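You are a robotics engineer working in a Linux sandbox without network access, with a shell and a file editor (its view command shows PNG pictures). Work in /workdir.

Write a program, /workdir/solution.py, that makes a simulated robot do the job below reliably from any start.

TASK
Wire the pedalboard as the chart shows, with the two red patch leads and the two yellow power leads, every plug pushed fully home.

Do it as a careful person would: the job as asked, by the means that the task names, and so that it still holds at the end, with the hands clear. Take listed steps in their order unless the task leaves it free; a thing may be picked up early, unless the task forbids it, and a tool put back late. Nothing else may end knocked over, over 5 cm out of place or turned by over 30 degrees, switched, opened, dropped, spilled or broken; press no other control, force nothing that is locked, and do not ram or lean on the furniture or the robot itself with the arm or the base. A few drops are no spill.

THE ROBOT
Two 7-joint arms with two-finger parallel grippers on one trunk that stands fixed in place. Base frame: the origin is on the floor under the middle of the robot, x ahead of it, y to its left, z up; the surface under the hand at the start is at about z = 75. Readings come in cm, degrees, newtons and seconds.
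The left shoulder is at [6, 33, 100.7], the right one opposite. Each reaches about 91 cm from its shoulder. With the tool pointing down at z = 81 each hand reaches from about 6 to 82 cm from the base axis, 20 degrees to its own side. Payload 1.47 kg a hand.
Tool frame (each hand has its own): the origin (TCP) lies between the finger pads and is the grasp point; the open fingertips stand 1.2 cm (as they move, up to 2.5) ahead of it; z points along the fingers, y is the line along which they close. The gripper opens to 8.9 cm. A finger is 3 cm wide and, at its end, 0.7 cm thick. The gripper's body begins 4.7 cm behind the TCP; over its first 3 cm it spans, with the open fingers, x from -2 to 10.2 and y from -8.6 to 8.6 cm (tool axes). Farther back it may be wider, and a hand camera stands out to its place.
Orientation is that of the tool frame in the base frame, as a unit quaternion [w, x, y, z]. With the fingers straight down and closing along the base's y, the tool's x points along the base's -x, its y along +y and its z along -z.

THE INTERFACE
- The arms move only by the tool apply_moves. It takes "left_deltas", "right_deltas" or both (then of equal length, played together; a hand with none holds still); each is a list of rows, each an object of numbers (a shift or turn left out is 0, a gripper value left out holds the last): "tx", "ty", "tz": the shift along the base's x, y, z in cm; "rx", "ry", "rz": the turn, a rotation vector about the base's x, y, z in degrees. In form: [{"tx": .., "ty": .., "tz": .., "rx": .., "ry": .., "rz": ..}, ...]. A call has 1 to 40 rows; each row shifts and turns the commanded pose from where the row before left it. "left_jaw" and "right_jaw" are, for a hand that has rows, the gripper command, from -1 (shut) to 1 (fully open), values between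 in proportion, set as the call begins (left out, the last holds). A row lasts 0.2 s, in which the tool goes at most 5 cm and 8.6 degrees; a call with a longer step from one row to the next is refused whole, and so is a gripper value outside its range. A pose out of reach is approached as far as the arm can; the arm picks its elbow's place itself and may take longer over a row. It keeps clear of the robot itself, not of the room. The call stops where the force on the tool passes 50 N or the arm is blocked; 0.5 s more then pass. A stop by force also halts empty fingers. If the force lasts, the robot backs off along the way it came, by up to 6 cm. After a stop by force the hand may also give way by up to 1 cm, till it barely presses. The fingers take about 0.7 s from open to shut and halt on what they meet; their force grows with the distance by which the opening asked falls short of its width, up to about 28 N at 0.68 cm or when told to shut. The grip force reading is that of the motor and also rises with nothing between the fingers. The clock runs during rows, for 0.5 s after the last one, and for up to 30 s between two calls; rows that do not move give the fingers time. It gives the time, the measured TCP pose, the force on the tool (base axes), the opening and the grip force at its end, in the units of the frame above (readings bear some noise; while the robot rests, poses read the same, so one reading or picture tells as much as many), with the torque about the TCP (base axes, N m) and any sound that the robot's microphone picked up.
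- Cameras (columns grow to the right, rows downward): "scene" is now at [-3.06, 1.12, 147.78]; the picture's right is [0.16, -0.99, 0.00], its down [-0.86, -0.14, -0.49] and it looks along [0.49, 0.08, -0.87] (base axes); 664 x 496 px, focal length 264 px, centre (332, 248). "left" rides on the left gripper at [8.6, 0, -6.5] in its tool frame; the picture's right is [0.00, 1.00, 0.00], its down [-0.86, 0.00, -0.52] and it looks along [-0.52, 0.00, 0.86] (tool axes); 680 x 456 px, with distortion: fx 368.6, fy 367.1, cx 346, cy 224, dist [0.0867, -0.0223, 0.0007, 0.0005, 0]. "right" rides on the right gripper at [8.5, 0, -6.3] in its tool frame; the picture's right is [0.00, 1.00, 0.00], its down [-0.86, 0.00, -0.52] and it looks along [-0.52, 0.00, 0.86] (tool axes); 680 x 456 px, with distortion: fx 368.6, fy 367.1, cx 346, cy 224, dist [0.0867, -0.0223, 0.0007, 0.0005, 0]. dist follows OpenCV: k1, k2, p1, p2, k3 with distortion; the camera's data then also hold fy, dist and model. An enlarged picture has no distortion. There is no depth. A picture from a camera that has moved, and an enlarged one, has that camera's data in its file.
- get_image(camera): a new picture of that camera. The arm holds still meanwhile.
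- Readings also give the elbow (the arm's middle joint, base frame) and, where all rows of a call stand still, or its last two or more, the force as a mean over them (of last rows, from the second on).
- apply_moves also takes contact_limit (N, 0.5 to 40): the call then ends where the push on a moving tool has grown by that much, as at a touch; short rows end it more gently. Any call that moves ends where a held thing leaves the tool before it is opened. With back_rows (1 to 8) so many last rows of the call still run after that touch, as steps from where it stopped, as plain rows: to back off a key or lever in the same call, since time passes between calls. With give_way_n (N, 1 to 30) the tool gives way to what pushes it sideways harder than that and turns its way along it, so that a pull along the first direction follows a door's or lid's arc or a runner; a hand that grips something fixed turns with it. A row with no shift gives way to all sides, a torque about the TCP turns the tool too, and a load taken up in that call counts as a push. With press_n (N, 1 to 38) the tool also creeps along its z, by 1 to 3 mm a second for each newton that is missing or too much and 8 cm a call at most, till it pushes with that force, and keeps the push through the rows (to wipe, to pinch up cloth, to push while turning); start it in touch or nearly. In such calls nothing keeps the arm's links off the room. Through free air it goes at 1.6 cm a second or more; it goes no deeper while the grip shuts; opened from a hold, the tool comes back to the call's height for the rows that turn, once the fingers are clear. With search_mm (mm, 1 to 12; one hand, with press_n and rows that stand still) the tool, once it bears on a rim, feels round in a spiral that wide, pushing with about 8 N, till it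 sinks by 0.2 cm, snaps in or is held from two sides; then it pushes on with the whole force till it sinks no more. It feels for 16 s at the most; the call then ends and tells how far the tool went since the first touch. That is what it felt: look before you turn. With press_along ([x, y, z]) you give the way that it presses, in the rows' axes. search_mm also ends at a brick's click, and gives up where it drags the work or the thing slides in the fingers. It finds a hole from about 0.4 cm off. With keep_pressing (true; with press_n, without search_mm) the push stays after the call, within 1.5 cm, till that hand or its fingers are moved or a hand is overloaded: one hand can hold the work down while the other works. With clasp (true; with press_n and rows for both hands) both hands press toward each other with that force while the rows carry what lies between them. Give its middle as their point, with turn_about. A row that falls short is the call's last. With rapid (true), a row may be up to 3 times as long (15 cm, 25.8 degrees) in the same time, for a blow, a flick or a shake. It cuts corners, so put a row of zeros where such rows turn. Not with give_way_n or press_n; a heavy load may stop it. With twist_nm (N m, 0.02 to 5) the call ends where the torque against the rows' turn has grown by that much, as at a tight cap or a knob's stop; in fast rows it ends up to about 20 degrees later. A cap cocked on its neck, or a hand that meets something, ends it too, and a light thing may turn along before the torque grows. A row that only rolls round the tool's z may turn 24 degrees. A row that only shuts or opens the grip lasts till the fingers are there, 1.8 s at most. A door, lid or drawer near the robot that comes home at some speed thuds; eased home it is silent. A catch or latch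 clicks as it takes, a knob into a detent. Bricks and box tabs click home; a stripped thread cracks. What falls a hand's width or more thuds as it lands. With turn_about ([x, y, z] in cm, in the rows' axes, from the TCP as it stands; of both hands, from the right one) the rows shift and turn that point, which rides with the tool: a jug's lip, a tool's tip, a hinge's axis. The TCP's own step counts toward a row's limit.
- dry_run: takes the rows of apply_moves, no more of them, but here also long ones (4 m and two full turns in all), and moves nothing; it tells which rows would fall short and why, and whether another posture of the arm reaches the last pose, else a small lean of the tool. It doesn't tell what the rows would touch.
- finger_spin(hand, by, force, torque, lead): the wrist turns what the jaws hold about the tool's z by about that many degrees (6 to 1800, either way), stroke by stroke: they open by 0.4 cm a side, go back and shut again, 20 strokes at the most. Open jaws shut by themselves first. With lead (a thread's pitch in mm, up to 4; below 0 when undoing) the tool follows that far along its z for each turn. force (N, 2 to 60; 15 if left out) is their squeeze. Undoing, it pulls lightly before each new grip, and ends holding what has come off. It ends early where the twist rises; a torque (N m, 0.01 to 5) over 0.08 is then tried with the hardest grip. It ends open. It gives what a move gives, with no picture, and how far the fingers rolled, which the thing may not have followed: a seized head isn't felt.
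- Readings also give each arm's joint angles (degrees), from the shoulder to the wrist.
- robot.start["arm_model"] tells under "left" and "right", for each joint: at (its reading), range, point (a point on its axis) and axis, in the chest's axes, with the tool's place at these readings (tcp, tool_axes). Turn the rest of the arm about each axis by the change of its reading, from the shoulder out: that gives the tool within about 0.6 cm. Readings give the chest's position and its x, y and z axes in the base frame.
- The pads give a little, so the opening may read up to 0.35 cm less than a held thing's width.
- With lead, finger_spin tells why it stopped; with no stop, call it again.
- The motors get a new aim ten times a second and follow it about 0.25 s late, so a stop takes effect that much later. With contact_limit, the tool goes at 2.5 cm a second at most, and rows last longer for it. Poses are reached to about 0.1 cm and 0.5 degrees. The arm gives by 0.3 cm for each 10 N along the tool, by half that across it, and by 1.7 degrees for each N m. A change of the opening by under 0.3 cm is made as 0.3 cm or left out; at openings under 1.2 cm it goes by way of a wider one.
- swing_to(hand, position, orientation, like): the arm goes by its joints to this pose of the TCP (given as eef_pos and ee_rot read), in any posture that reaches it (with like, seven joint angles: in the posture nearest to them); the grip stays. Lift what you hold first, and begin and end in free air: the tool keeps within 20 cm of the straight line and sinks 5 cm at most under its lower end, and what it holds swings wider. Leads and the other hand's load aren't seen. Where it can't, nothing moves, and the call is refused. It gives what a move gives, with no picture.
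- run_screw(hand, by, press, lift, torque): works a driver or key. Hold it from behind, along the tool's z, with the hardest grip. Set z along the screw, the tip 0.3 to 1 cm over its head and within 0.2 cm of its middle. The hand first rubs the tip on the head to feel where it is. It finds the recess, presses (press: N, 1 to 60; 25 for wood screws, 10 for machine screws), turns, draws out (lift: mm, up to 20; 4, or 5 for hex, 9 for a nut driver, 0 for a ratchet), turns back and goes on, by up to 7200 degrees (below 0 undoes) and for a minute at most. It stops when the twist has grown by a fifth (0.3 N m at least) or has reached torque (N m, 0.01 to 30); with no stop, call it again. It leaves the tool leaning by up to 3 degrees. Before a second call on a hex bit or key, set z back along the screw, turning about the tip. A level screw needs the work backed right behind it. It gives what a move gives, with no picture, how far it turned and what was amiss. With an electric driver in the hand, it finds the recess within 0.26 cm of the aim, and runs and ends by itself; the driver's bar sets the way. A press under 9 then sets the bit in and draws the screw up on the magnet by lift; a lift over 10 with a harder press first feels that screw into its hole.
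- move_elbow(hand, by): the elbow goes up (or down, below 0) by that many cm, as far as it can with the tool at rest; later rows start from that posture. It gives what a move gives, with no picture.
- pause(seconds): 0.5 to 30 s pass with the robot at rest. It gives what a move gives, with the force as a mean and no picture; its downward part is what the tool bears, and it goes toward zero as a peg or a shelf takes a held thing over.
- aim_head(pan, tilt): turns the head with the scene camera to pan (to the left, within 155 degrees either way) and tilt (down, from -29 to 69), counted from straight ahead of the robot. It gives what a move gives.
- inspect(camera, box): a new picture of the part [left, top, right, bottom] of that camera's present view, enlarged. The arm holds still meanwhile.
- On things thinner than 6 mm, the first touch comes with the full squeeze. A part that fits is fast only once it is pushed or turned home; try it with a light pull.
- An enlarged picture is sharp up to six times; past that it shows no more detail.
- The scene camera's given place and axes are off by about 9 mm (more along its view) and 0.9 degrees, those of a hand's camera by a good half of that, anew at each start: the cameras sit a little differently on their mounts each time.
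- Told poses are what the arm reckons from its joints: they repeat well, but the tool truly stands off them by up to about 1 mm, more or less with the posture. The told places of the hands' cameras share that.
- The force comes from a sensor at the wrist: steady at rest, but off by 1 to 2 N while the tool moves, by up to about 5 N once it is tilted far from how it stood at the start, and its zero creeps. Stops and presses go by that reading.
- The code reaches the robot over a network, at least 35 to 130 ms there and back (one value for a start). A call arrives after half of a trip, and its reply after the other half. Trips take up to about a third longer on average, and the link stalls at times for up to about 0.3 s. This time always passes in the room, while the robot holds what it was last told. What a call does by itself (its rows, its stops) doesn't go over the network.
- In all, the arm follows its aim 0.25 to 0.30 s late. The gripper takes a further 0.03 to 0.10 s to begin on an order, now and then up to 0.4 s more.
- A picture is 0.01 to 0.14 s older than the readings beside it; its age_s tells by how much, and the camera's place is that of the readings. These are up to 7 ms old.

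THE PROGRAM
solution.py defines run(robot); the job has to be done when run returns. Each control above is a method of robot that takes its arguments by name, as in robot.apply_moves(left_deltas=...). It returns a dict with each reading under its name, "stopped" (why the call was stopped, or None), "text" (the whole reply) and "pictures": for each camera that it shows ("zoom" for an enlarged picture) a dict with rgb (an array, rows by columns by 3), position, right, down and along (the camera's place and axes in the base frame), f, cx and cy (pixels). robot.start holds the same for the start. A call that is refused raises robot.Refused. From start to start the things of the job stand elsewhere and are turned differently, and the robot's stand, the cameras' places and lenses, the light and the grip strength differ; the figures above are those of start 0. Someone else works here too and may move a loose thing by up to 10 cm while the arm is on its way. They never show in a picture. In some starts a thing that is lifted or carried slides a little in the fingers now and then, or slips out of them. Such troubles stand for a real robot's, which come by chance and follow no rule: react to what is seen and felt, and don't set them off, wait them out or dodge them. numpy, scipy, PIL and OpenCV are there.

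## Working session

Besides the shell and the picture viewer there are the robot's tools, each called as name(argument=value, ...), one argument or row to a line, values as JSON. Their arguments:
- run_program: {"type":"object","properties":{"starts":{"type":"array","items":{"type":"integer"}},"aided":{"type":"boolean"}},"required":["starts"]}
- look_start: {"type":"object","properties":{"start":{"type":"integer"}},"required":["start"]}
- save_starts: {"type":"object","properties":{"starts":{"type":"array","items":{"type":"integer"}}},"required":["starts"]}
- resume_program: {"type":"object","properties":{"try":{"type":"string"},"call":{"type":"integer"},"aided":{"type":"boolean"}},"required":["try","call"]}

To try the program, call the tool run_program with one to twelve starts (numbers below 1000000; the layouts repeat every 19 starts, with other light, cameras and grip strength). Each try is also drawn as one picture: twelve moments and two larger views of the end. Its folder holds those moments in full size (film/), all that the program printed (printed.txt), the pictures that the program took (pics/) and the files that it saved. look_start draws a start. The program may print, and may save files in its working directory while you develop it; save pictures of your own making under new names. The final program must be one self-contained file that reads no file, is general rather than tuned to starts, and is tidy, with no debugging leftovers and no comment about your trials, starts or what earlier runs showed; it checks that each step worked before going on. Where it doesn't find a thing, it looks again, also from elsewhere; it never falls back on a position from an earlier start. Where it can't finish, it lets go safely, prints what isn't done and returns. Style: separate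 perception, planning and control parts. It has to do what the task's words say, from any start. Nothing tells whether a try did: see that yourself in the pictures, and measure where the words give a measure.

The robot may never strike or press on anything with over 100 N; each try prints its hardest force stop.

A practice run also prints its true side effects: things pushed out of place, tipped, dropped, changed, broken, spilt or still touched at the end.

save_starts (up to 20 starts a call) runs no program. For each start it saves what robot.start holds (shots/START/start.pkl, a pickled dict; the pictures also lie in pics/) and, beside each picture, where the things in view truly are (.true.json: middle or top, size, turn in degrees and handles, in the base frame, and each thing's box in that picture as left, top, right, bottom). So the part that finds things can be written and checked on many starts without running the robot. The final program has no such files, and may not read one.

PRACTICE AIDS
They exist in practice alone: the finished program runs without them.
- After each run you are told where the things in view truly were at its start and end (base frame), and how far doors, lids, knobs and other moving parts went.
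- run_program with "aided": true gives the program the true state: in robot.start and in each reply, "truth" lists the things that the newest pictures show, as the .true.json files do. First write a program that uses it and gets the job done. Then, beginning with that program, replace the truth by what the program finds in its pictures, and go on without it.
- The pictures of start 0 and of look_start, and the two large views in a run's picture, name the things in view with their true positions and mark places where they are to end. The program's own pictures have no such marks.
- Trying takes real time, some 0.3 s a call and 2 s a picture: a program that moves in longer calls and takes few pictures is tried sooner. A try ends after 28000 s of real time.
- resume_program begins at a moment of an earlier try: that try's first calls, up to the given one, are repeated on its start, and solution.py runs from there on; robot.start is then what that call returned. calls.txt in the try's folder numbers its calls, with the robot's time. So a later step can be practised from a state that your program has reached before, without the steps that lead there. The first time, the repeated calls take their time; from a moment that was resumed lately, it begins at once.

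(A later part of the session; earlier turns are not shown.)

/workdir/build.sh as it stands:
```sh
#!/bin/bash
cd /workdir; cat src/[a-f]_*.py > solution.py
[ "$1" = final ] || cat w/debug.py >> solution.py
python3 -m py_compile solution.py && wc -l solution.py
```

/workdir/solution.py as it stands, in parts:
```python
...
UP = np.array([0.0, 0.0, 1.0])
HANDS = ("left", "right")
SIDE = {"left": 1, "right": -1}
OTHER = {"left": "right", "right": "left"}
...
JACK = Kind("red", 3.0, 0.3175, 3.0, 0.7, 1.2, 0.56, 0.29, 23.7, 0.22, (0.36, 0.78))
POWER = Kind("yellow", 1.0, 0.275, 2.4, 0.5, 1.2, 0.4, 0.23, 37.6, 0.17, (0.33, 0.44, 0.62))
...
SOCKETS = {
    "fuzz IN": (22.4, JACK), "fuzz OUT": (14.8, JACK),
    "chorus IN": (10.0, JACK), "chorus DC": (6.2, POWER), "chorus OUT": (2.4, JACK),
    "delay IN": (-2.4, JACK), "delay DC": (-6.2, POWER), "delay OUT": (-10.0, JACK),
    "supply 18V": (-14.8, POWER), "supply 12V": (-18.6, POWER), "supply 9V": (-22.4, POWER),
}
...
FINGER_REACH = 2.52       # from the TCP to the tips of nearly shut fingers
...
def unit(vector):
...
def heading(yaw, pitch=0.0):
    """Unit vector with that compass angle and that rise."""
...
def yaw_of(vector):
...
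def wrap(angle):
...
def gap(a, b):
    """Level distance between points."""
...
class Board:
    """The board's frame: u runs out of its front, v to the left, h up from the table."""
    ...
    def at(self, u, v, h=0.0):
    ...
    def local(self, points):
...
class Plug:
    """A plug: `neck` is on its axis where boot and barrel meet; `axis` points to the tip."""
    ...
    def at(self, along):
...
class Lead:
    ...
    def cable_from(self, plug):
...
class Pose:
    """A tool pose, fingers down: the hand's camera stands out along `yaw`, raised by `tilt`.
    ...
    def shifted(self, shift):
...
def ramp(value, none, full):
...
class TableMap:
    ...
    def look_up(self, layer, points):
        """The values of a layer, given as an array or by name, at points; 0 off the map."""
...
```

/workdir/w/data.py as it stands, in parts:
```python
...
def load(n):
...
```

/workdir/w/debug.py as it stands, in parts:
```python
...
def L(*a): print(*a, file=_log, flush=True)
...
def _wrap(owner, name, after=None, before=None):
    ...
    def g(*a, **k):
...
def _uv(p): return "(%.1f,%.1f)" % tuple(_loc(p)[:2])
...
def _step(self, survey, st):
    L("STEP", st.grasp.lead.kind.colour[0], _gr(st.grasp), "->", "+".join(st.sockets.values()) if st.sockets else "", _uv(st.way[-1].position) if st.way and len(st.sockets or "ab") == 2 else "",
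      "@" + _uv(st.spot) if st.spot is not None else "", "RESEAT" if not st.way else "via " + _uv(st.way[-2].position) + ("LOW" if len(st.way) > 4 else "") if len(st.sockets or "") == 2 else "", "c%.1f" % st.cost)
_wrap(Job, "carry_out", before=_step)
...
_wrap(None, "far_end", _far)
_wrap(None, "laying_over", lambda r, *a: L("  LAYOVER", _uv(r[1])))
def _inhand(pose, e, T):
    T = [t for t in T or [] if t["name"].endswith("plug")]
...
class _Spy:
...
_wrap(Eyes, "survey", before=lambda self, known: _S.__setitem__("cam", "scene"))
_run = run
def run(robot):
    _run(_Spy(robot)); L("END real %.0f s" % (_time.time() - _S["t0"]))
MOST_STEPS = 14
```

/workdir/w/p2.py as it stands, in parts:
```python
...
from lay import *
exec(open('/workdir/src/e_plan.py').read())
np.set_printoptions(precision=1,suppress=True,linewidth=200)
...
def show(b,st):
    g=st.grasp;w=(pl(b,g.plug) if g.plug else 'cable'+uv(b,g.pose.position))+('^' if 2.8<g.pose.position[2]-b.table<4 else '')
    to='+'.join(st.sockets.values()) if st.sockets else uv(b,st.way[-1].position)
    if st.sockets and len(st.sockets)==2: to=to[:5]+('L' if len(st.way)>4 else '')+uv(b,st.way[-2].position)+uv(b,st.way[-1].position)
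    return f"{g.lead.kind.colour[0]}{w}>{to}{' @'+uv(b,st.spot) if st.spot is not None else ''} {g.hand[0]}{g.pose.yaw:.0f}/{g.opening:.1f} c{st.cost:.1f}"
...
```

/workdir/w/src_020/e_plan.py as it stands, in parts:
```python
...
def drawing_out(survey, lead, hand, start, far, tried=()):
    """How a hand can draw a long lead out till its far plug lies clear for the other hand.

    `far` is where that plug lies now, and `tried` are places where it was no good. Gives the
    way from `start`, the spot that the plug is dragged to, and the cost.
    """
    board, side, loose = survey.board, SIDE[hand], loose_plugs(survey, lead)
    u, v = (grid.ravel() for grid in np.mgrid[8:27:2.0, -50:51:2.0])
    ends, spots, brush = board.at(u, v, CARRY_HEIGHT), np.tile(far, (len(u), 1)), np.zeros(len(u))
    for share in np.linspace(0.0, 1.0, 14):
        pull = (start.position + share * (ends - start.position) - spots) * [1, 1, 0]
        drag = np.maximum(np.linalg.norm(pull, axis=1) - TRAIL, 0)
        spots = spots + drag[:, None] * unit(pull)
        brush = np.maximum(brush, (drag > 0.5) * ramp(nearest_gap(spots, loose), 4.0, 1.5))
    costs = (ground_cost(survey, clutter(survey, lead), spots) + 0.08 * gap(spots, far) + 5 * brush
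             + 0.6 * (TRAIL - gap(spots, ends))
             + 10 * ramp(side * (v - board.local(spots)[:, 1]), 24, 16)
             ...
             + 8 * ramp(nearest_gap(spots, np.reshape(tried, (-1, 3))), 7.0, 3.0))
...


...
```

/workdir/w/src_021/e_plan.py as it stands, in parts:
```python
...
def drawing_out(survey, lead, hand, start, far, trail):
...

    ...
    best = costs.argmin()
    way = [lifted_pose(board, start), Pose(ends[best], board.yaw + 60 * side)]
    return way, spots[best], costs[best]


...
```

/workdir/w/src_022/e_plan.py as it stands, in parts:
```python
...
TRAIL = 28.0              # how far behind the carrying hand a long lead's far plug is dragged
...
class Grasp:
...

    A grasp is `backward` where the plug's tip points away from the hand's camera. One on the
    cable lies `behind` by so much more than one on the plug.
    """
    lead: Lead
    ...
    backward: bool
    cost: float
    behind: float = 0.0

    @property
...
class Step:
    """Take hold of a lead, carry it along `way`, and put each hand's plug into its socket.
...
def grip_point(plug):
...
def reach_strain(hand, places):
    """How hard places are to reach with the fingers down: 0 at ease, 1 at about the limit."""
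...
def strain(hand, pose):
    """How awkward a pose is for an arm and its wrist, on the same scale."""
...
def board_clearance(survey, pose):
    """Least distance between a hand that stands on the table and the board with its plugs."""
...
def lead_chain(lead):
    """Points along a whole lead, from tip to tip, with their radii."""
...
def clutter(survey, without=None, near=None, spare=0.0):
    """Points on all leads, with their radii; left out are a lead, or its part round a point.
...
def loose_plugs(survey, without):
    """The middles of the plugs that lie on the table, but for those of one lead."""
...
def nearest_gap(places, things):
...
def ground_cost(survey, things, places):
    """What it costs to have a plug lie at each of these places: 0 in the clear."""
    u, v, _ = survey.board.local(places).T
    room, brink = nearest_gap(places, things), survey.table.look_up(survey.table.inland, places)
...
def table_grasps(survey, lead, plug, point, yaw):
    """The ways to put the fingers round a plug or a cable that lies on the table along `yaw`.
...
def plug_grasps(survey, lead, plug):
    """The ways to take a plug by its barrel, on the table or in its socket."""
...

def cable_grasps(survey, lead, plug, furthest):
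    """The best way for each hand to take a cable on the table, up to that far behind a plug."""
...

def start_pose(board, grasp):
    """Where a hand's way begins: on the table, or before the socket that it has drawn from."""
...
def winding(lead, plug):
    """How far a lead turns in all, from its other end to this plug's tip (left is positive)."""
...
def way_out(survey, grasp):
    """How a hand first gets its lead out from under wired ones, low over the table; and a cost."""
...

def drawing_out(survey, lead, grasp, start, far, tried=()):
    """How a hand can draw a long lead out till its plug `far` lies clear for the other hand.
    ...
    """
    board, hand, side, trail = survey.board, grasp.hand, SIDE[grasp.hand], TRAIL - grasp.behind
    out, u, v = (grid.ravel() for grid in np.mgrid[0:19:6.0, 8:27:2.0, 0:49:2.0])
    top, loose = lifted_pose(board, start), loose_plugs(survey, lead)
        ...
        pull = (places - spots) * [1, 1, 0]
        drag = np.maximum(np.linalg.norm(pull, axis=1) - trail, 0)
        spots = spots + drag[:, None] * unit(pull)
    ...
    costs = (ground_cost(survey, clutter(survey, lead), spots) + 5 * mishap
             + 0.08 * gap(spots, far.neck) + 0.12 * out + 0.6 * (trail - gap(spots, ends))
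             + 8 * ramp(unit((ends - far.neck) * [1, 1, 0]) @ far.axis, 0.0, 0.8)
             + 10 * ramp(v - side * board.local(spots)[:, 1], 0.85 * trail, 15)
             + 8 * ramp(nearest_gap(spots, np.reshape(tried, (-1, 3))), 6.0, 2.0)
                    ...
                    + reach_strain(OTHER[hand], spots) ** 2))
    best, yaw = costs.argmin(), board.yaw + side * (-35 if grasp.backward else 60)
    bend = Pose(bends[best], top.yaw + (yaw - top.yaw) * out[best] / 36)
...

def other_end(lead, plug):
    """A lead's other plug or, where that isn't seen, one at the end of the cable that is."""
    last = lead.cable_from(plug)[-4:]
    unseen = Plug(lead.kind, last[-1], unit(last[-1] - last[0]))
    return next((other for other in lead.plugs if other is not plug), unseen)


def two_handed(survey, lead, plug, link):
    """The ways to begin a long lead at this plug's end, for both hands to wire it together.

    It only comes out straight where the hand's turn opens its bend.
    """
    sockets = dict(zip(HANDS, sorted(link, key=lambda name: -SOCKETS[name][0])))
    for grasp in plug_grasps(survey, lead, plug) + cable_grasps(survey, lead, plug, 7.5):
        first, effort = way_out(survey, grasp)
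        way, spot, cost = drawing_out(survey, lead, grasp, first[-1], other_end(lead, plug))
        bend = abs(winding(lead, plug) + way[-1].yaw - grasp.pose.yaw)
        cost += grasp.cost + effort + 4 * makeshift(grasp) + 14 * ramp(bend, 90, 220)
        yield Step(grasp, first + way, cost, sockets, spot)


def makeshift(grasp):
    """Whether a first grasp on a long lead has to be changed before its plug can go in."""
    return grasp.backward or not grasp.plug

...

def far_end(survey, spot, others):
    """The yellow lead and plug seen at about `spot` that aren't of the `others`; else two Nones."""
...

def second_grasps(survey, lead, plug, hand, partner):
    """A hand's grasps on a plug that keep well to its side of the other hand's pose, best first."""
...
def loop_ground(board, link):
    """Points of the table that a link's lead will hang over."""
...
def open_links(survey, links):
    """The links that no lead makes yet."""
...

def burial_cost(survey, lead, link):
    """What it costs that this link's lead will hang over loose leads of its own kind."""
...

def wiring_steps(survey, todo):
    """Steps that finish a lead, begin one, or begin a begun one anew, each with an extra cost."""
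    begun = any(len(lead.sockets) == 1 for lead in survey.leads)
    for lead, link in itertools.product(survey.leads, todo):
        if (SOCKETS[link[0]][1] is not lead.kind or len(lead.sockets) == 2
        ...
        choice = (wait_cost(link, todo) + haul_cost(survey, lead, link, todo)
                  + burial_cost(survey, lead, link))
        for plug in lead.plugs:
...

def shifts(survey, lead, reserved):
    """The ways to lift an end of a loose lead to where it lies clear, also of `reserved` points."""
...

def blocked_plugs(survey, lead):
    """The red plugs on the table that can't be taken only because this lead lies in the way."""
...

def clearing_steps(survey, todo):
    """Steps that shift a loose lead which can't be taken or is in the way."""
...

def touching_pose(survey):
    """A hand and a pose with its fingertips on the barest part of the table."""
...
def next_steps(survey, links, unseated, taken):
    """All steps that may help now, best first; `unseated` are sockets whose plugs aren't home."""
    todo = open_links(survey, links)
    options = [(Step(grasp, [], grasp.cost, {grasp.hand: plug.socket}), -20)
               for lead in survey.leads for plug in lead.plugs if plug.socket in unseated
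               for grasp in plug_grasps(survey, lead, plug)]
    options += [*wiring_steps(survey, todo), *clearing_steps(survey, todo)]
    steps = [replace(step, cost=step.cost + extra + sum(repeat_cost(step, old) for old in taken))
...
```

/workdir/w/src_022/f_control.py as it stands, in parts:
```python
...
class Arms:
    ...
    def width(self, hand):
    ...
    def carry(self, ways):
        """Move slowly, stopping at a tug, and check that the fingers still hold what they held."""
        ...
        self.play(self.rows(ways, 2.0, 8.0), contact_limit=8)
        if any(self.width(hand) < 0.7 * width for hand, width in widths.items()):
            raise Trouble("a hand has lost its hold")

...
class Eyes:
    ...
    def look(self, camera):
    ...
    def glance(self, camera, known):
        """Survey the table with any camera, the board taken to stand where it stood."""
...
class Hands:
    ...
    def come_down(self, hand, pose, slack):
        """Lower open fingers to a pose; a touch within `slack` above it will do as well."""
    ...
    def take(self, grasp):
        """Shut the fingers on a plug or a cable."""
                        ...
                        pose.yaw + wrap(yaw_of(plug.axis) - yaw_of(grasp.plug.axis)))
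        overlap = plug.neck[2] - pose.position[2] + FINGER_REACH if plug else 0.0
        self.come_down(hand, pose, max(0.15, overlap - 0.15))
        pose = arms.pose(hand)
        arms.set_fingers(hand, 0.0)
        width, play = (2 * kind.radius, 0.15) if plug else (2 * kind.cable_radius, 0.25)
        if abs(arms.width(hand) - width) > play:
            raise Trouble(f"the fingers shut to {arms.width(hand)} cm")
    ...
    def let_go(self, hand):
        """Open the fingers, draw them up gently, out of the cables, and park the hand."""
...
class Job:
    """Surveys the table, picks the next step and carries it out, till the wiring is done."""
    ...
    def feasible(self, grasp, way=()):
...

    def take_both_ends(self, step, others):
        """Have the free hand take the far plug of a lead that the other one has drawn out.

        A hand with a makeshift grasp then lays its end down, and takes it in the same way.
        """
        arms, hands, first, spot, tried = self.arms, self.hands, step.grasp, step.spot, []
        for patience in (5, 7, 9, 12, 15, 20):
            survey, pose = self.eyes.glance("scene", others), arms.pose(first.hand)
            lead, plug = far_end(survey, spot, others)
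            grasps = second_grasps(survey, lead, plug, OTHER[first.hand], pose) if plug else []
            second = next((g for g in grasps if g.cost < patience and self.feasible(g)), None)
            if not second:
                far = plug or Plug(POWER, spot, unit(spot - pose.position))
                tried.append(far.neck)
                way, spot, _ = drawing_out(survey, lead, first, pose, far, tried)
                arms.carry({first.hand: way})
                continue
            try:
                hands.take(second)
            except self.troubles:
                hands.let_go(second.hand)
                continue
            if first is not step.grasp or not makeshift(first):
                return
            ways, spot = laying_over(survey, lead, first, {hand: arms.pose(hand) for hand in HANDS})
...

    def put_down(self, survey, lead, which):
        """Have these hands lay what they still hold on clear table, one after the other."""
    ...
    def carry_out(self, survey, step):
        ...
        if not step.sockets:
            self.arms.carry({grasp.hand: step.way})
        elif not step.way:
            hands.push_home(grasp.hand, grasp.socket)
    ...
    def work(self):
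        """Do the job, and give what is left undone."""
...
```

```bash
cd /workdir && python3 - <<'EOF'
import re
p='src/e_plan.py'; s=open(p).read()
def sub(old,new,cnt=1):
    global s
    assert s.count(old)>=1, old
    s=s.replace(old,new) if cnt==0 else s.replace(old,new,cnt)
def cut(start,end,new):
    global s
    a=s.index(start); b=s.index(end,a); s=s[:a]+new+s[b:]

sub('''    A grasp is `backward` where the plug's tip points away from the hand's camera. One on the
    cable lies `behind` by so much more than one on the plug.
''','''    A grasp is `backward` where the plug's tip points away from the hand's camera.
''')
sub('''    cost: float
    behind: float = 0.0
''','''    cost: float
''')
cut('def cable_grasps(','def start_pose(','''def cable_grasps(survey, lead):
    """The ways to pinch a loose lead's cable; a pinch in a bend would spread the lead's legs."""
    grasps = []
    for index in range(6, len(lead.cable) - 6, 4):
        before, point, after = lead.cable[[index - 4, index, index + 4]]
        bend = abs(wrap(yaw_of(after - point) - yaw_of(point - before)))
        grasps += [replace(grasp, cost=grasp.cost + 2 + 0.15 * bend)
                   for grasp in table_grasps(survey, lead, None, point, yaw_of(after - before))]
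    return grasps


''')
sub('''    board, hand, side, trail = survey.board, grasp.hand, SIDE[grasp.hand], TRAIL - grasp.behind
''','''    board, hand, side = survey.board, grasp.hand, SIDE[grasp.hand]
''')
a=s.index('def drawing_out('); b=s.index('def other_end(')
s=s[:a]+s[a:b].replace('- trail,','- TRAIL,').replace('(trail -','(TRAIL -').replace('0.85 * trail, 15','24, 15').replace('side * (-35 if grasp.backward else 60)','60 * side')+s[b:]
cut('def other_end(','def far_end(','''def other_end(lead, plug):
    """A lead's other plug or, where that isn't seen, one where the cable would run on to."""
    cable = lead.cable_from(plug)
    onward = unit(cable[-1] - cable[-4:][0])
    unseen = Plug(lead.kind, cable[-1] + (lead.kind.cable - len(cable) / 2) * onward, onward)
    return next((other for other in lead.plugs if other is not plug), unseen)


def two_handed(survey, lead, plug, link):
    """The ways to begin a long lead at this plug, for both hands to wire it together.

    It only comes out straight where the hand's turn opens its bend.
    """
    sockets = dict(zip(HANDS, sorted(link, key=lambda name: -SOCKETS[name][0])))
    for grasp in plug_grasps(survey, lead, plug):
        if not grasp.backward:
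            first, effort = way_out(survey, grasp)
            way, spot, cost = drawing_out(survey, lead, grasp, first[-1], other_end(lead, plug))
            bend = abs(winding(lead, plug) + way[-1].yaw - grasp.pose.yaw)
            cost += grasp.cost + effort + 14 * ramp(bend, 90, 220)
            yield Step(grasp, first + way, cost, sockets, spot)


''')
cut('def burial_cost(','def wiring_steps(','''def patch_ground(board, links):
    """Points of the table that the red leads hang over, once they are wired."""
    return np.concatenate([loop_ground(board, link) for link in links
                           if SOCKETS[link[0]][1] is JACK])


def shut_in(survey, lead, links):
    """Whether a yellow lead will lie under the red ones with both its plugs and its middle."""
    parts = [grip_point(plug) for plug in lead.plugs] + [lead.cable[len(lead.cable) // 2]]
    return nearest_gap(np.array(parts), patch_ground(survey.board, links)).max() < 5.0


def burial_cost(survey, lead, link, links):
    """What it costs that this link's lead will hang over a yellow one that has yet to be taken."""
    ground, cost = loop_ground(survey.board, link), 0.0
    for other in survey.leads:
        if other is not lead and other.kind is POWER and not other.sockets:
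            if lead.kind is POWER:
                cost += 24 * ramp(nearest_gap(lead_chain(other), ground), 1.5, 0.5).mean() ** 0.5
            elif shut_in(survey, other, links):
                cost += 25 * any(nearest_gap(plug.tip, ground) < 2.0 for plug in other.plugs)
    return cost


''')
sub('''def wiring_steps(survey, todo):
    """Steps that finish a lead, begin one, or begin a begun one anew, each with an extra cost."""
    begun = any(len(lead.sockets) == 1 for lead in survey.leads)
''','''def wiring_steps(survey, links):
    """Steps that finish a lead, begin one, or begin a begun one anew, each with an extra cost."""
    todo, begun = open_links(survey, links), any(len(lead.sockets) == 1 for lead in survey.leads)
''')
sub('burial_cost(survey, lead, link))','burial_cost(survey, lead, link, links))')
cut('def shifts(','def blocked_plugs(','''def middle_of(lead):
    """The point between a lead's plugs."""
    return np.mean([grip_point(plug) for plug in lead.plugs], axis=0)


def carried(lead, points, places, turns):
    """Where points go with a lead that is put to each of some places, turned by each angle."""
    offsets, angles = points - middle_of(lead), np.radians(turns)[:, None, None]
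    level = offsets * [1, 1, 0]
    return (points - level + (places - middle_of(lead))[:, None] * [1, 1, 0]
            + level * np.cos(angles) + np.cross(UP, level) * np.sin(angles))


def berths(survey, lead, things):
    """The best places and turns for a loose lead, along the board and with its plugs in the clear.

    Gives them with the way that the plugs then point, and with their costs.
    """
    board, middle, loose = survey.board, middle_of(lead), loose_plugs(survey, lead)
    u, v, turns = (grid.ravel() for grid in np.mgrid[9:26.0, -22:23:2.0, -40:41:20.0])
    places, turns = np.r_[[middle], board.at(u, v)], np.r_[0, turns]
    yaws = yaw_of(middle - lead.cable[len(lead.cable) // 2]) + turns
    grips = np.array([grip_point(plug) for plug in lead.plugs])
    plugs, cable = (carried(lead, points, places, turns) for points in (grips, lead.cable[::8]))
    u, v, _ = np.moveaxis(board.local(cable), -1, 0)
    askew = wrap(yaws - board.yaw)
    costs = (ground_cost(survey, things, plugs).sum(1) + 4 * ramp(abs(abs(askew) - 90), 10, 60)
             + 3 * np.where(askew > 0, *(reach_strain(hand, places) for hand in HANDS)) ** 2
             + (6 * ramp(nearest_gap(cable, things), 2.0, 0.5) + 12 * ramp(u, 4, 1)
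                + 6 * ramp(nearest_gap(cable, loose), 4.0, 2.0) + 12 * ramp(-v, 36, 41)).max(1)
             + 6 * (survey.table.look_up(survey.table.inland, cable) == 0).mean(1))
    costs += (20 * ramp(costs[0] - costs, 5, 1) + 0.1 * gap(places, middle) + 0.02 * abs(turns)
              + 3 * ramp(nearest_gap(np.linspace(grips, plugs, 8), loose), 3.0, 1.0).max((0, 2)))
    best = np.argsort(costs)[:60]
    return places[best], turns[best], heading(yaws[best]), costs[best]


def tows(survey, lead, reserved):
    """The ways to drag a loose lead, low over the table, clear of all else and of `reserved` points.

    The last stretch runs along the lead's legs, so that these come to lie slack.
    """
    things = clutter(survey, lead)[:, :3]
    places, turns, axes, costs = berths(survey, lead, np.r_[things, reserved])
    for grasp in cable_grasps(survey, lead) + [grasp for plug in lead.plugs
                                               for grasp in plug_grasps(survey, lead, plug)]:
        start = grasp.pose.shifted(0.3 * UP * bool(grasp.plug))
        ends = carried(lead, start.position[None], places, turns)[:, 0]
        options = []
        for bends in (ends - 5 * axes, ends + 5 * axes):
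            track = np.r_[np.linspace(start.position, bends, 9)[1:], np.linspace(bends, ends, 3)]
            totals = (costs + 8 * ramp(nearest_gap(track, things[::2]), 3.2, 1.2).max(0)
                      + 0.1 * gap(bends, start.position))
            best = totals.argmin()
            options.append((totals[best], [Pose(stop[best], start.yaw + turns[best])
                                           for stop in (bends, ends)]))
        cost, way = min(options, key=lambda option: option[0])
        if min(board_clearance(survey, pose) for pose in way) > 1:
            yield Step(grasp, [start, *way], cost + grasp.cost + 3 * strain(grasp.hand, way[0]) ** 2)


''')
cut('def clearing_steps(','def touching_pose(','''def clearing_steps(survey, links):
    """Steps that tow a loose lead which lies badly or is in the way, each with an extra cost."""
    todo, begun = open_links(survey, links), any(len(lead.sockets) == 1 for lead in survey.leads)
    for lead in survey.leads:
        if lead.sockets or not any(SOCKETS[link[0]][1] is lead.kind for link in todo):
            continue
        blocked = [grip_point(plug) for plug in blocked_plugs(survey, lead)]
        reserved, extra = np.reshape(blocked, (-1, 3)), 4 + 14 * (begun and not blocked)
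        if lead.kind is JACK:
            extra += 18 * any(plug_grasps(survey, lead, plug) for plug in lead.plugs)
        elif any(SOCKETS[link[0]][1] is JACK for link in todo):
            reserved = np.r_[reserved, patch_ground(survey.board, todo)[::2]]
            pinned = any(nearest_gap(lead.cable, lead_chain(other)).min() < 0.8
                         for other in survey.leads if other.kind is JACK and not other.sockets)
            extra += 6 if blocked else 18 * (pinned or not shut_in(survey, lead, links))
        yield from ((step, extra) for step in tows(survey, lead, reserved))


''')
sub('''    todo = open_links(survey, links)
    options = [(Step''','''    options = [(Step''')
sub('[*wiring_steps(survey, todo), *clearing_steps(survey, todo)]','[*wiring_steps(survey, links), *clearing_steps(survey, links)]')
open(p,'w').write(s)

p='src/f_control.py'; s=open(p).read()
cut('    def take_both_ends(','    def put_down(','''    def take_both_ends(self, step, others):
        """Have the free hand take the far plug of a lead that the other one has drawn out.

        Where that plug can't be taken, the lead is drawn on. One that isn't seen is taken to
        hang over the table's edge.
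        """
        arms, hands, first, spot, tried = self.arms, self.hands, step.grasp, step.spot, []
        for patience in (5, 7, 9, 12, 15, 20):
            survey, pose = self.eyes.glance("scene", others), arms.pose(first.hand)
            lead, plug = far_end(survey, spot, others)
            grasps = second_grasps(survey, lead, plug, OTHER[first.hand], pose) if plug else []
            second = next((g for g in grasps if g.cost < patience and self.feasible(g)), None)
            if second:
                try:
                    return hands.take(second)
                except self.troubles:
                    hands.let_go(second.hand)
            else:
                far = plug or overboard(survey, spot)
                tried.append(far.neck)
                way, spot, _ = drawing_out(survey, lead, first, pose, far, tried)
                arms.carry({first.hand: way})

''')
sub('''        if any(self.width(hand) < 0.7 * width for hand, width in widths.items()):
''','''        if any(self.width(hand) < width - 0.3 for hand, width in widths.items()):
''')
sub('''        overlap = plug.neck[2] - pose.position[2] + FINGER_REACH if plug else 0.0
        self.come_down(hand, pose, max(0.15, overlap - 0.15))
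''','''        if plug:
            overlap = plug.neck[2] - pose.position[2] + FINGER_REACH
            self.come_down(hand, pose, max(0.15, overlap - 0.15))
        else:
            self.come_down(hand, pose.shifted(-0.5 * UP), 0.6)
''')
sub('''        width, play = (2 * kind.radius, 0.15) if plug else (2 * kind.cable_radius, 0.25)
''','''        width, play = (2 * kind.radius, 0.15) if plug else (0.3, 0.27)
''')
sub('''            self.arms.carry({grasp.hand: step.way})
        elif not step.way:''','''            z = self.arms.pose(grasp.hand).position[2] - grasp.pose.position[2]
            self.arms.carry({grasp.hand: [pose.shifted(z * UP) for pose in step.way]})
        elif not step.way:''')
open(p,'w').write(s)

p='src/e_plan.py'; s=open(p).read()
sub('''def second_grasps(''','''def overboard(survey, spot):
    """A plug that hangs over the table's edge before `spot`, as if it lay out beyond it."""
    outward, brink = -survey.board.inward, survey.table.look_up(survey.table.inland, spot[None])[0]
    return Plug(POWER, spot + (brink + 8.0) * outward, outward)


def second_grasps(''')
open(p,'w').write(s)

p='w/debug.py'; s=open(p).read()
sub('''_wrap(None, "laying_over", lambda r, *a: L("  LAYOVER", _uv(r[1])))\n''','')
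sub('''"RESEAT" if not st.way else "via " + _uv(st.way[-2].position) + ("LOW" if len(st.way) > 4 else "") if len(st.sockets or "") == 2 else "",''',
 '''"RESEAT" if not st.way else "via " + _uv(st.way[-2].position) + ("LOW" if len(st.way) > 4 else "") + ("" if st.sockets else " TOW %d" % (st.way[-1].yaw - st.way[0].yaw)) if len(st.sockets or "ab") == 2 else "",''')
sub('''_run = run
def run(robot):
''','''_wrap(Hands, "take", lambda r, self, g: g.plug or L("  pinch w", self.arms.width(g.hand), "tips %.2f" % (self.arms.pose(g.hand).position[2] - FINGER_REACH - self.eyes.board.table)))
_wrap(Hands, "let_go", before=lambda self, hand: self.held[hand] is None and self.arms.width(hand) < 0.6 and L("  unpinch w", self.arms.width(hand)))
_run = run
def run(robot):
''')
open(p,'w').write(s)
EOF
cat > w/mkres.py <<'EOF'
# prints a tail that lets solution.py go on from a survey of an earlier try (practice only)
import sys,pickle,json,glob,re,numpy as np
R={}
for d in sys.argv[1:]:
    T={int(l.split()[0]):float(l.split()[1]) for l in open(d+'/calls.txt')}
    m={k:list(map(float,v)) for k,v in pickle.load(open(d+'/mounts.pkl','rb')).items()}
    cams={h:{k:v for k,v in json.load(open(sorted(glob.glob(d+'/pics/*_%s.json'%h))[0])).items() if k in('f','fy','cx','cy','dist')} for h in('left','right')}
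    for l in open(d+'/log.txt'):
        x=re.match(r'SURVEY (\d+) call (\d+) t (\S+)',l)
        if x:
            s=pickle.load(open(d+'/sv%02d.pkl'%int(x[1]),'rb'))
            R[float(x[3])]=(m,cams,tuple(map(float,s['board'])))
print('_RES =',R)
print('''
def run(robot):
    m, cams, board = _RES[min(_RES, key=lambda t: abs(t - robot.start["t"]))]
    spy = _Spy(robot); spy.start = dict(robot.start, pictures={h: dict(c, rgb=np.zeros((456, 680, 3), np.uint8)) for h, c in cams.items()})
    job = Job(spy); job.eyes.mounts = {k: np.array(v) for k, v in m.items()}; job.eyes.board = Board(*board); job.eyes.look("scene")
    job.links = [('fuzz OUT','chorus IN'),('chorus OUT','delay IN'),('chorus DC','supply 9V'),('delay DC','supply 12V')]
    job.hands.snapped = set(SOCKETS); _pk.dump(job.eyes.mounts, open("mounts.pkl", "wb"))
    print(job.work()); L("END real %.0f s" % (_time.time() - _S["t0"]))
''')
EOF
cat runs/022_start155/pics/$(ls runs/022_start155/pics | grep left.json | head -1); echo
./build.sh; sed -i 's/if st.sockets and len(st.sockets)==2: to=/if not st.sockets: to="TOW"+uv(b,st.way[-2].position)+to+"t%d"%(st.way[-1].yaw-st.way[0].yaw)\n    if st.sockets and len(st.sockets)==2: to=/' w/p2.py
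python3 w/p2.py $(w/after_reds.sh runs/022_start1{53,54,55,56,57,60,61,62,64,65,66,68}) runs/022_start162/sv04.pkl
```

```text
{"position": [34.41, 29.02, 111.41], "right": [-0.0029, 1.0, -0.0005], "down": [0.8557, 0.0028, 0.5175], "along": [0.5175, 0.0012, -0.8557], "f": 368.6, "cx": 346.0, "cy": 224.0, "fy": 367.1, "dist": [0.0867, -0.0223, 0.0007, 0.0005, 0], "model": "radial", "age_s": 0.051}
2092 solution.pyTraceback (most recent call last):
  File "/workdir/w/p2.py", line 32, in <module>
    st=next_steps(s,LINKS,[],[])
  File "<string>", line 641, in next_steps
  File "<string>", line 605, in clearing_steps
  File "<string>", line 605, in <genexpr>
  File "<string>", line 564, in tows
  File "<string>", line 547, in berths
  File "<string>", line 220, in ground_cost
ValueError: operands could not be broadcast together with shapes (1956,2) (2,1956) 
```

```bash
cd /workdir && sed -i 's/    u, v, _ = survey.board.local(places).T/    u, v, _ = np.moveaxis(survey.board.local(places), -1, 0)/' src/e_plan.py && python3 w/p2.py $(w/after_reds.sh runs/022_start1{53,54,55,56,57,60,61,62,64,65,66,68}) runs/022_start162/sv04.pkl; python3 w/tile.py w/t.png 3 0.6 $(w/after_reds.sh runs/022_start1{53,54,55,56,57,60,61,62,64,65,66,68} | sed 's/pkl/jpg/')
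```

```text
22_start153/sv06.pkl 1.5 1.7 y(16,-6,89)>delay(16,-6)(20,-34) @(22,-6) r88/2.4 c1.6 | ycable(13,6)>TOW(22,13)(22,18)t-20 r128/1.9 c11.1 | ycable(16,9)>TOW(24,16)(24,21)t-20 l-50/1.9 c12.0
22_start154/sv06.pkl 1.5 1.5 y(19,-6,-96)^>choru(19,-7)(10,36) @(19,10) l-95/2.4 c10.8 | ycable(17,-13)>TOW(14,-26)(13,-30)t0 r91/1.9 c11.9 | ycable(24,-13)>TOW(20,-26)(20,-31)t0 l-77/1.9 c12.4
22_start155/sv06.pkl 1.4 1.6 y(21,2,-78)>TOW(22,0)(23,5)t0 r102/2.4 c6.4 | ycable(22,6)>TOW(23,5)(24,10)t0 r108/1.9 c8.9 | ycable(22,8)>TOW(23,7)(25,12)t0 r-73/1.9 c9.2
22_start156/sv06.pkl 1.3 1.4 y(21,6,-83)>TOW(21,15)(22,19)t0 r93/2.4 c7.2 | ycable(11,-8)>TOW(19,-15)(19,-20)t0 l-94/1.9 c9.0 | ycable(11,-6)>TOW(19,-13)(19,-18)t0 l-94/1.9 c9.0
22_start157/sv06.pkl 1.5 1.8 y(16,-4,116)>delay(16,-3)(10,-32) @(21,-6) r116/2.4 c0.0 | y(24,11,-86)>TOW(22,15)(22,20)t0 l-87/2.4 c6.1 | y(16,-4,116)>choru(16,-3)(10,-32) @(21,-6) r116/2.4 c6.1
22_start160/sv08.pkl 1.4 1.8 y(15,-7,90)>delay(15,-6)(12,-34) @(20,-7) r92/2.4 c0.1 | y(15,-7,90)>choru(15,-6)(12,-34) @(20,-7) r92/2.4 c6.5 | y(21,13,-115)>TOW(23,11)(23,6)t20 r66/2.4 c7.1
22_start161/sv06.pkl 1.6 1.8 y(10,-12,112)>delay(11,-11)(8,-40) @(16,-13) r112/2.4 c0.3 | y(10,-12,112)>choru(11,-11)(8,-40) @(16,-13) r112/2.4 c7.5 | y(18,17,-50)>TOW(18,17)(20,22)t-20 l-51/2.1 c8.3
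22_start162/sv06.pkl 1.5 1.4 y(16,-6,90)>delay(16,-6)(18,-34) @(22,-6) r94/2.4 c0.0 | y(22,-6,90)>delay(22,-6)(22,-38) @(17,-11) r94/2.4 c14.3 | y(16,-6,90)>delay(16,-6)(16,22) @(22,-5) l94/2.4 c15.2
22_start164/sv07.pkl 1.6 1.3 ycable(15,-5)>TOW(20,-14)(20,-19)t0 l-97/1.9 c9.1 | ycable(15,-7)>TOW(20,-16)(20,-21)t0 l-97/1.9 c9.3 | ycable(9,-7)>TOW(13,-16)(14,-21)t0 l-92/1.9 c9.5
22_start165/sv06.pkl 1.6 1.7 ycable(13,-8)>TOW(17,-13)(17,-8)t20 r80/1.9 c9.5 | ycable(17,-6)>TOW(22,-3)(22,-8)t20 r52/1.9 c10.1 | ycable(15,-5)>TOW(22,-1)(21,-6)t20 r53/1.9 c10.4
22_start166/sv06.pkl 1.5 1.6 y(8,-16,107)>delay(8,-15)(22,-44) @(14,-17) r107/2.4 c0.0 | y(19,9,-107)>TOW(21,11)(21,16)t20 l-108/2.4 c9.2 | ycable(17,18)>TOW(22,21)(22,26)t20 l-106/1.9 c11.8
22_start168/sv06.pkl 1.5 1.9 y(17,-4,87)>TOW(19,-5)(20,-10)t0 l-94/2.4 c5.7 | ycable(19,-10)>TOW(20,-12)(21,-17)t0 r69/1.9 c7.6 | ycable(14,-14)>TOW(16,-15)(16,-20)t0 r78/1.9 c7.6
22_start162/sv04.pkl 1.6 2.0 y(9,2,-119)>TOW(15,2)(16,7)t40 l-116/2.4 c10.0 | y(14,4,-119)>TOW(21,0)(22,5)t40 l-116/2.4 c10.1 | y(16,-6,90)>delay(16,-6)(22,-34) @(22,-6) r94/2.1 c16.8
```

View /workdir/w/t.png

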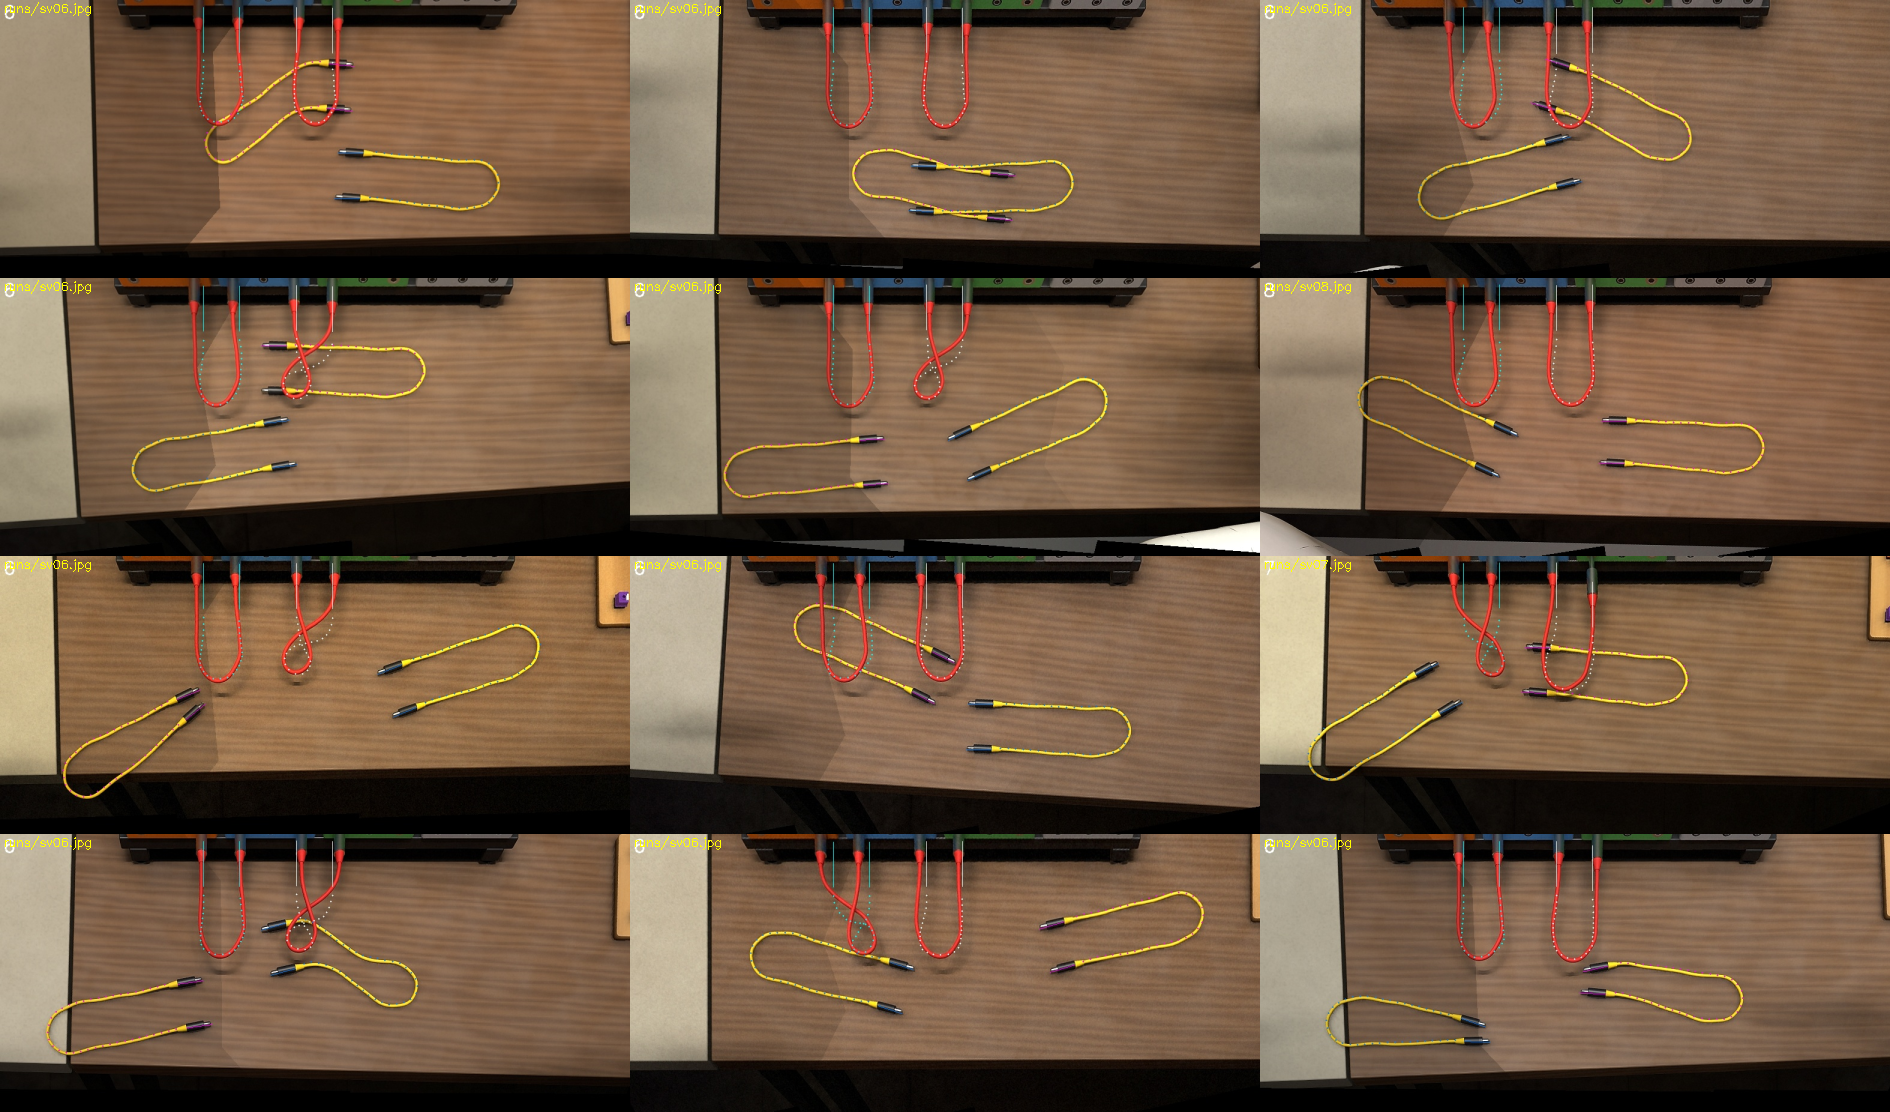

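```bash
cd /workdir && python3 - <<'EOF'
p='src/e_plan.py'; s=open(p).read()
def sub(old,new):
    global s
    assert s.count(old)==1, old
    s=s.replace(old,new)
sub('''            cost += grasp.cost + effort + 14 * ramp(bend, 90, 220)
''','''            cost += (grasp.cost + effort + 14 * ramp(bend, 90, 220)
                     + 8 * len(touching(survey, lead)))
''')
sub('''def other_end(lead, plug):''','''def touching(survey, lead):
    """The kinds of the loose leads that lie on or under this one."""
    return [other.kind for other in survey.leads if other is not lead and not other.sockets
            and nearest_gap(lead_chain(lead), lead_chain(other)).min() < 0.8]


def other_end(lead, plug):''')
sub('''            pinned = any(nearest_gap(lead.cable, lead_chain(other)).min() < 0.8
                         for other in survey.leads if other.kind is JACK and not other.sockets)
            extra += 6 if blocked else 18 * (pinned or not shut_in(survey, lead, links))
''','''            early = JACK in touching(survey, lead) or not shut_in(survey, lead, links)
            extra += 6 if blocked else 18 * early
''')
open(p,'w').write(s)
EOF
./build.sh; python3 w/mkres.py runs/022_start1{53,54,55,56,60,62,64,65,68} >> solution.py; for s in 154 155 156 164 165 168 160 162; do grep -E "^SURVEY [4678] " runs/022_start$s/log.txt | awk -v s=$s '{printf "%s sv%s call %s t %s; ", s,$2,$4,$6}'; echo; done; sed -n '205,213p' runs/022_start155/calls.txt
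```

```text
2098 solution.py
154 sv4 call 130 t 256.5; 154 sv6 call 214 t 420.5; 154 sv7 call 233 t 454.8; 154 sv8 call 245 t 489.3; 
155 sv4 call 133 t 263.6; 155 sv6 call 211 t 428.2; 155 sv7 call 228 t 482.9; 155 sv8 call 240 t 510.4; 
156 sv4 call 129 t 251.1; 156 sv6 call 208 t 413.1; 
164 sv4 call 130 t 274.5; 164 sv6 call 182 t 388.4; 164 sv7 call 223 t 469.6; 164 sv8 call 254 t 515.3; 
165 sv4 call 131 t 263.3; 165 sv6 call 213 t 435.8; 165 sv7 call 225 t 472.6; 165 sv8 call 278 t 598.0; 
168 sv4 call 130 t 268.1; 168 sv6 call 211 t 432.8; 168 sv7 call 231 t 467.8; 168 sv8 call 245 t 510.9; 
160 sv6 call 149 t 286.4; 160 sv7 call 190 t 374.6; 160 sv8 call 229 t 448.5; 
162 sv4 call 132 t 267.8; 162 sv6 call 209 t 431.5; 162 sv7 call 221 t 468.8; 162 sv8 call 274 t 580.0; 
205 415.7 s apply_moves
206 419.0 s apply_moves
207 422.5 s apply_moves
208 428.2 s apply_moves
209 428.3 s inspect
210 428.4 s inspect
211 428.5 s inspect
212 431.8 s dry_run
213 433.7 s apply_moves
```

resume_program(
  try="022_start164",
  call=223,
  aided=true,
)

```text
start 164: the program ran to its end; ended at 898 s after 229 calls; force stops 0; side effects: none; picture: runs/023_start164/film.png
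truly, at the start (base frame, cm): red patch lead middle [52.0, 30.3, 75.4]; jack plug middle [55.5, 21.3, 75.7], turned -177.0 degrees; jack plug middle [49.5, 20.9, 75.7], turned -177.0 degrees; red patch lead middle [51.7, -5.9, 75.5]; jack plug middle [49.8, 3.6, 75.7], turned -6.0 degrees; jack plug middle [56.0, 2.8, 75.7], turned -7.0 degrees; yellow power lead middle [38.8, 37.0, 75.2]; power plug middle [47.5, 29.0, 75.5], turned -147.0 degrees; power plug middle [42.5, 25.7, 75.5], turned -147.0 degrees; yellow power lead middle [47.4, 1.8, 75.2]; power plug middle [45.0, 13.4, 75.5], turned -3.0 degrees; power plug middle [51.0, 13.1, 75.5], turned -3.0 degrees; pedalboard middle [65.3, 9.2, 79.7], turned -89.0 degrees; purple key switch middle [55.7, -32.8, 76.5], turned -180.0 degrees; orange key switch middle [64.1, -32.8, 76.5], turned -90.0 degrees; switch rack middle [59.9, -35.0, 75.5], turned -90.0 degrees
truly, at the end (base frame, cm): red patch lead middle [53.5, 22.0, 79.1]; jack plug middle [61.7, 20.2, 80.4], turned -93.0 degrees; jack plug middle [61.9, 25.0, 80.4], turned -92.0 degrees; red patch lead middle [51.5, 11.3, 79.3]; jack plug middle [61.4, 12.6, 80.4], turned -93.0 degrees; jack plug middle [59.6, 7.9, 80.4], turned -92.0 degrees; yellow power lead middle [38.8, 37.0, 75.2]; power plug middle [47.6, 29.0, 75.5], turned -149.0 degrees; power plug middle [42.5, 25.8, 75.5], turned -147.0 degrees; yellow power lead middle [47.4, 1.8, 75.2]; power plug middle [45.0, 13.4, 75.5], turned -4.0 degrees; power plug middle [51.0, 13.1, 75.5], turned -3.0 degrees; purple key switch middle [55.7, -32.8, 76.5], turned -180.0 degrees; keypad case middle [60.9, -51.0, 76.7], turned -90.0 degrees; blue key switch middle [59.9, -37.2, 76.5],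 turned 0.0 degrees
['no lead joins chorus DC and supply 9V', 'no lead joins delay DC and supply 12V', "the plug in delay IN isn't fully home"]
```

resume_program(
  try="022_start162",
  call=132,
  aided=true,
)

```text
start 162: the program ran to its end; ended at 705 s after 237 calls; force stops 0; side effects: none; picture: runs/024_start162/film.png
truly, at the start (base frame, cm): red patch lead middle [46.5, 34.8, 75.4]; jack plug middle [50.0, 25.8, 75.7], turned -177.0 degrees; jack plug middle [44.1, 25.4, 75.7], turned -177.0 degrees; red patch lead middle [48.3, -5.8, 75.4]; jack plug middle [44.5, 3.1, 75.7], turned 5.0 degrees; jack plug middle [50.5, 3.6, 75.7], turned 5.0 degrees; yellow power lead middle [49.0, 24.8, 75.2]; power plug middle [47.4, 13.1, 75.5], turned 157.0 degrees; power plug middle [41.9, 15.4, 75.5], turned 157.0 degrees; yellow power lead middle [38.6, -4.8, 75.2]; power plug middle [35.3, 6.5, 75.5], turned 1.0 degrees; power plug middle [41.3, 6.7, 75.5], turned 1.0 degrees; pedalboard middle [62.7, 13.4, 79.7], turned -86.0 degrees; purple key switch middle [50.7, -32.8, 76.5], turned -180.0 degrees
truly, at the end (base frame, cm): red patch lead middle [49.4, 26.4, 79.5]; jack plug middle [58.5, 28.7, 80.4], turned -91.0 degrees; jack plug middle [58.5, 23.9, 80.4], turned -91.0 degrees; red patch lead middle [48.3, -5.8, 75.4]; jack plug middle [44.5, 3.1, 75.7], turned 5.0 degrees; jack plug middle [50.5, 3.6, 75.7], turned 5.0 degrees; yellow power lead middle [48.7, 25.0, 75.2]; power plug middle [47.4, 13.1, 75.5], turned 157.0 degrees; power plug middle [41.9, 15.4, 75.5], turned 157.0 degrees; yellow power lead middle [38.6, -4.8, 75.2]; power plug middle [35.3, 6.5, 75.5], turned 1.0 degrees; power plug middle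 [41.3, 6.7, 75.5], turned 1.0 degrees; keypad case middle [55.9, -51.0, 76.7], turned -90.0 degrees; switch rack middle [54.9, -35.0, 75.5], turned -90.0 degrees
['no lead joins chorus OUT and delay IN', 'no lead joins chorus DC and supply 9V', 'no lead joins delay DC and supply 12V', "the plug in chorus IN isn't fully home"]
```

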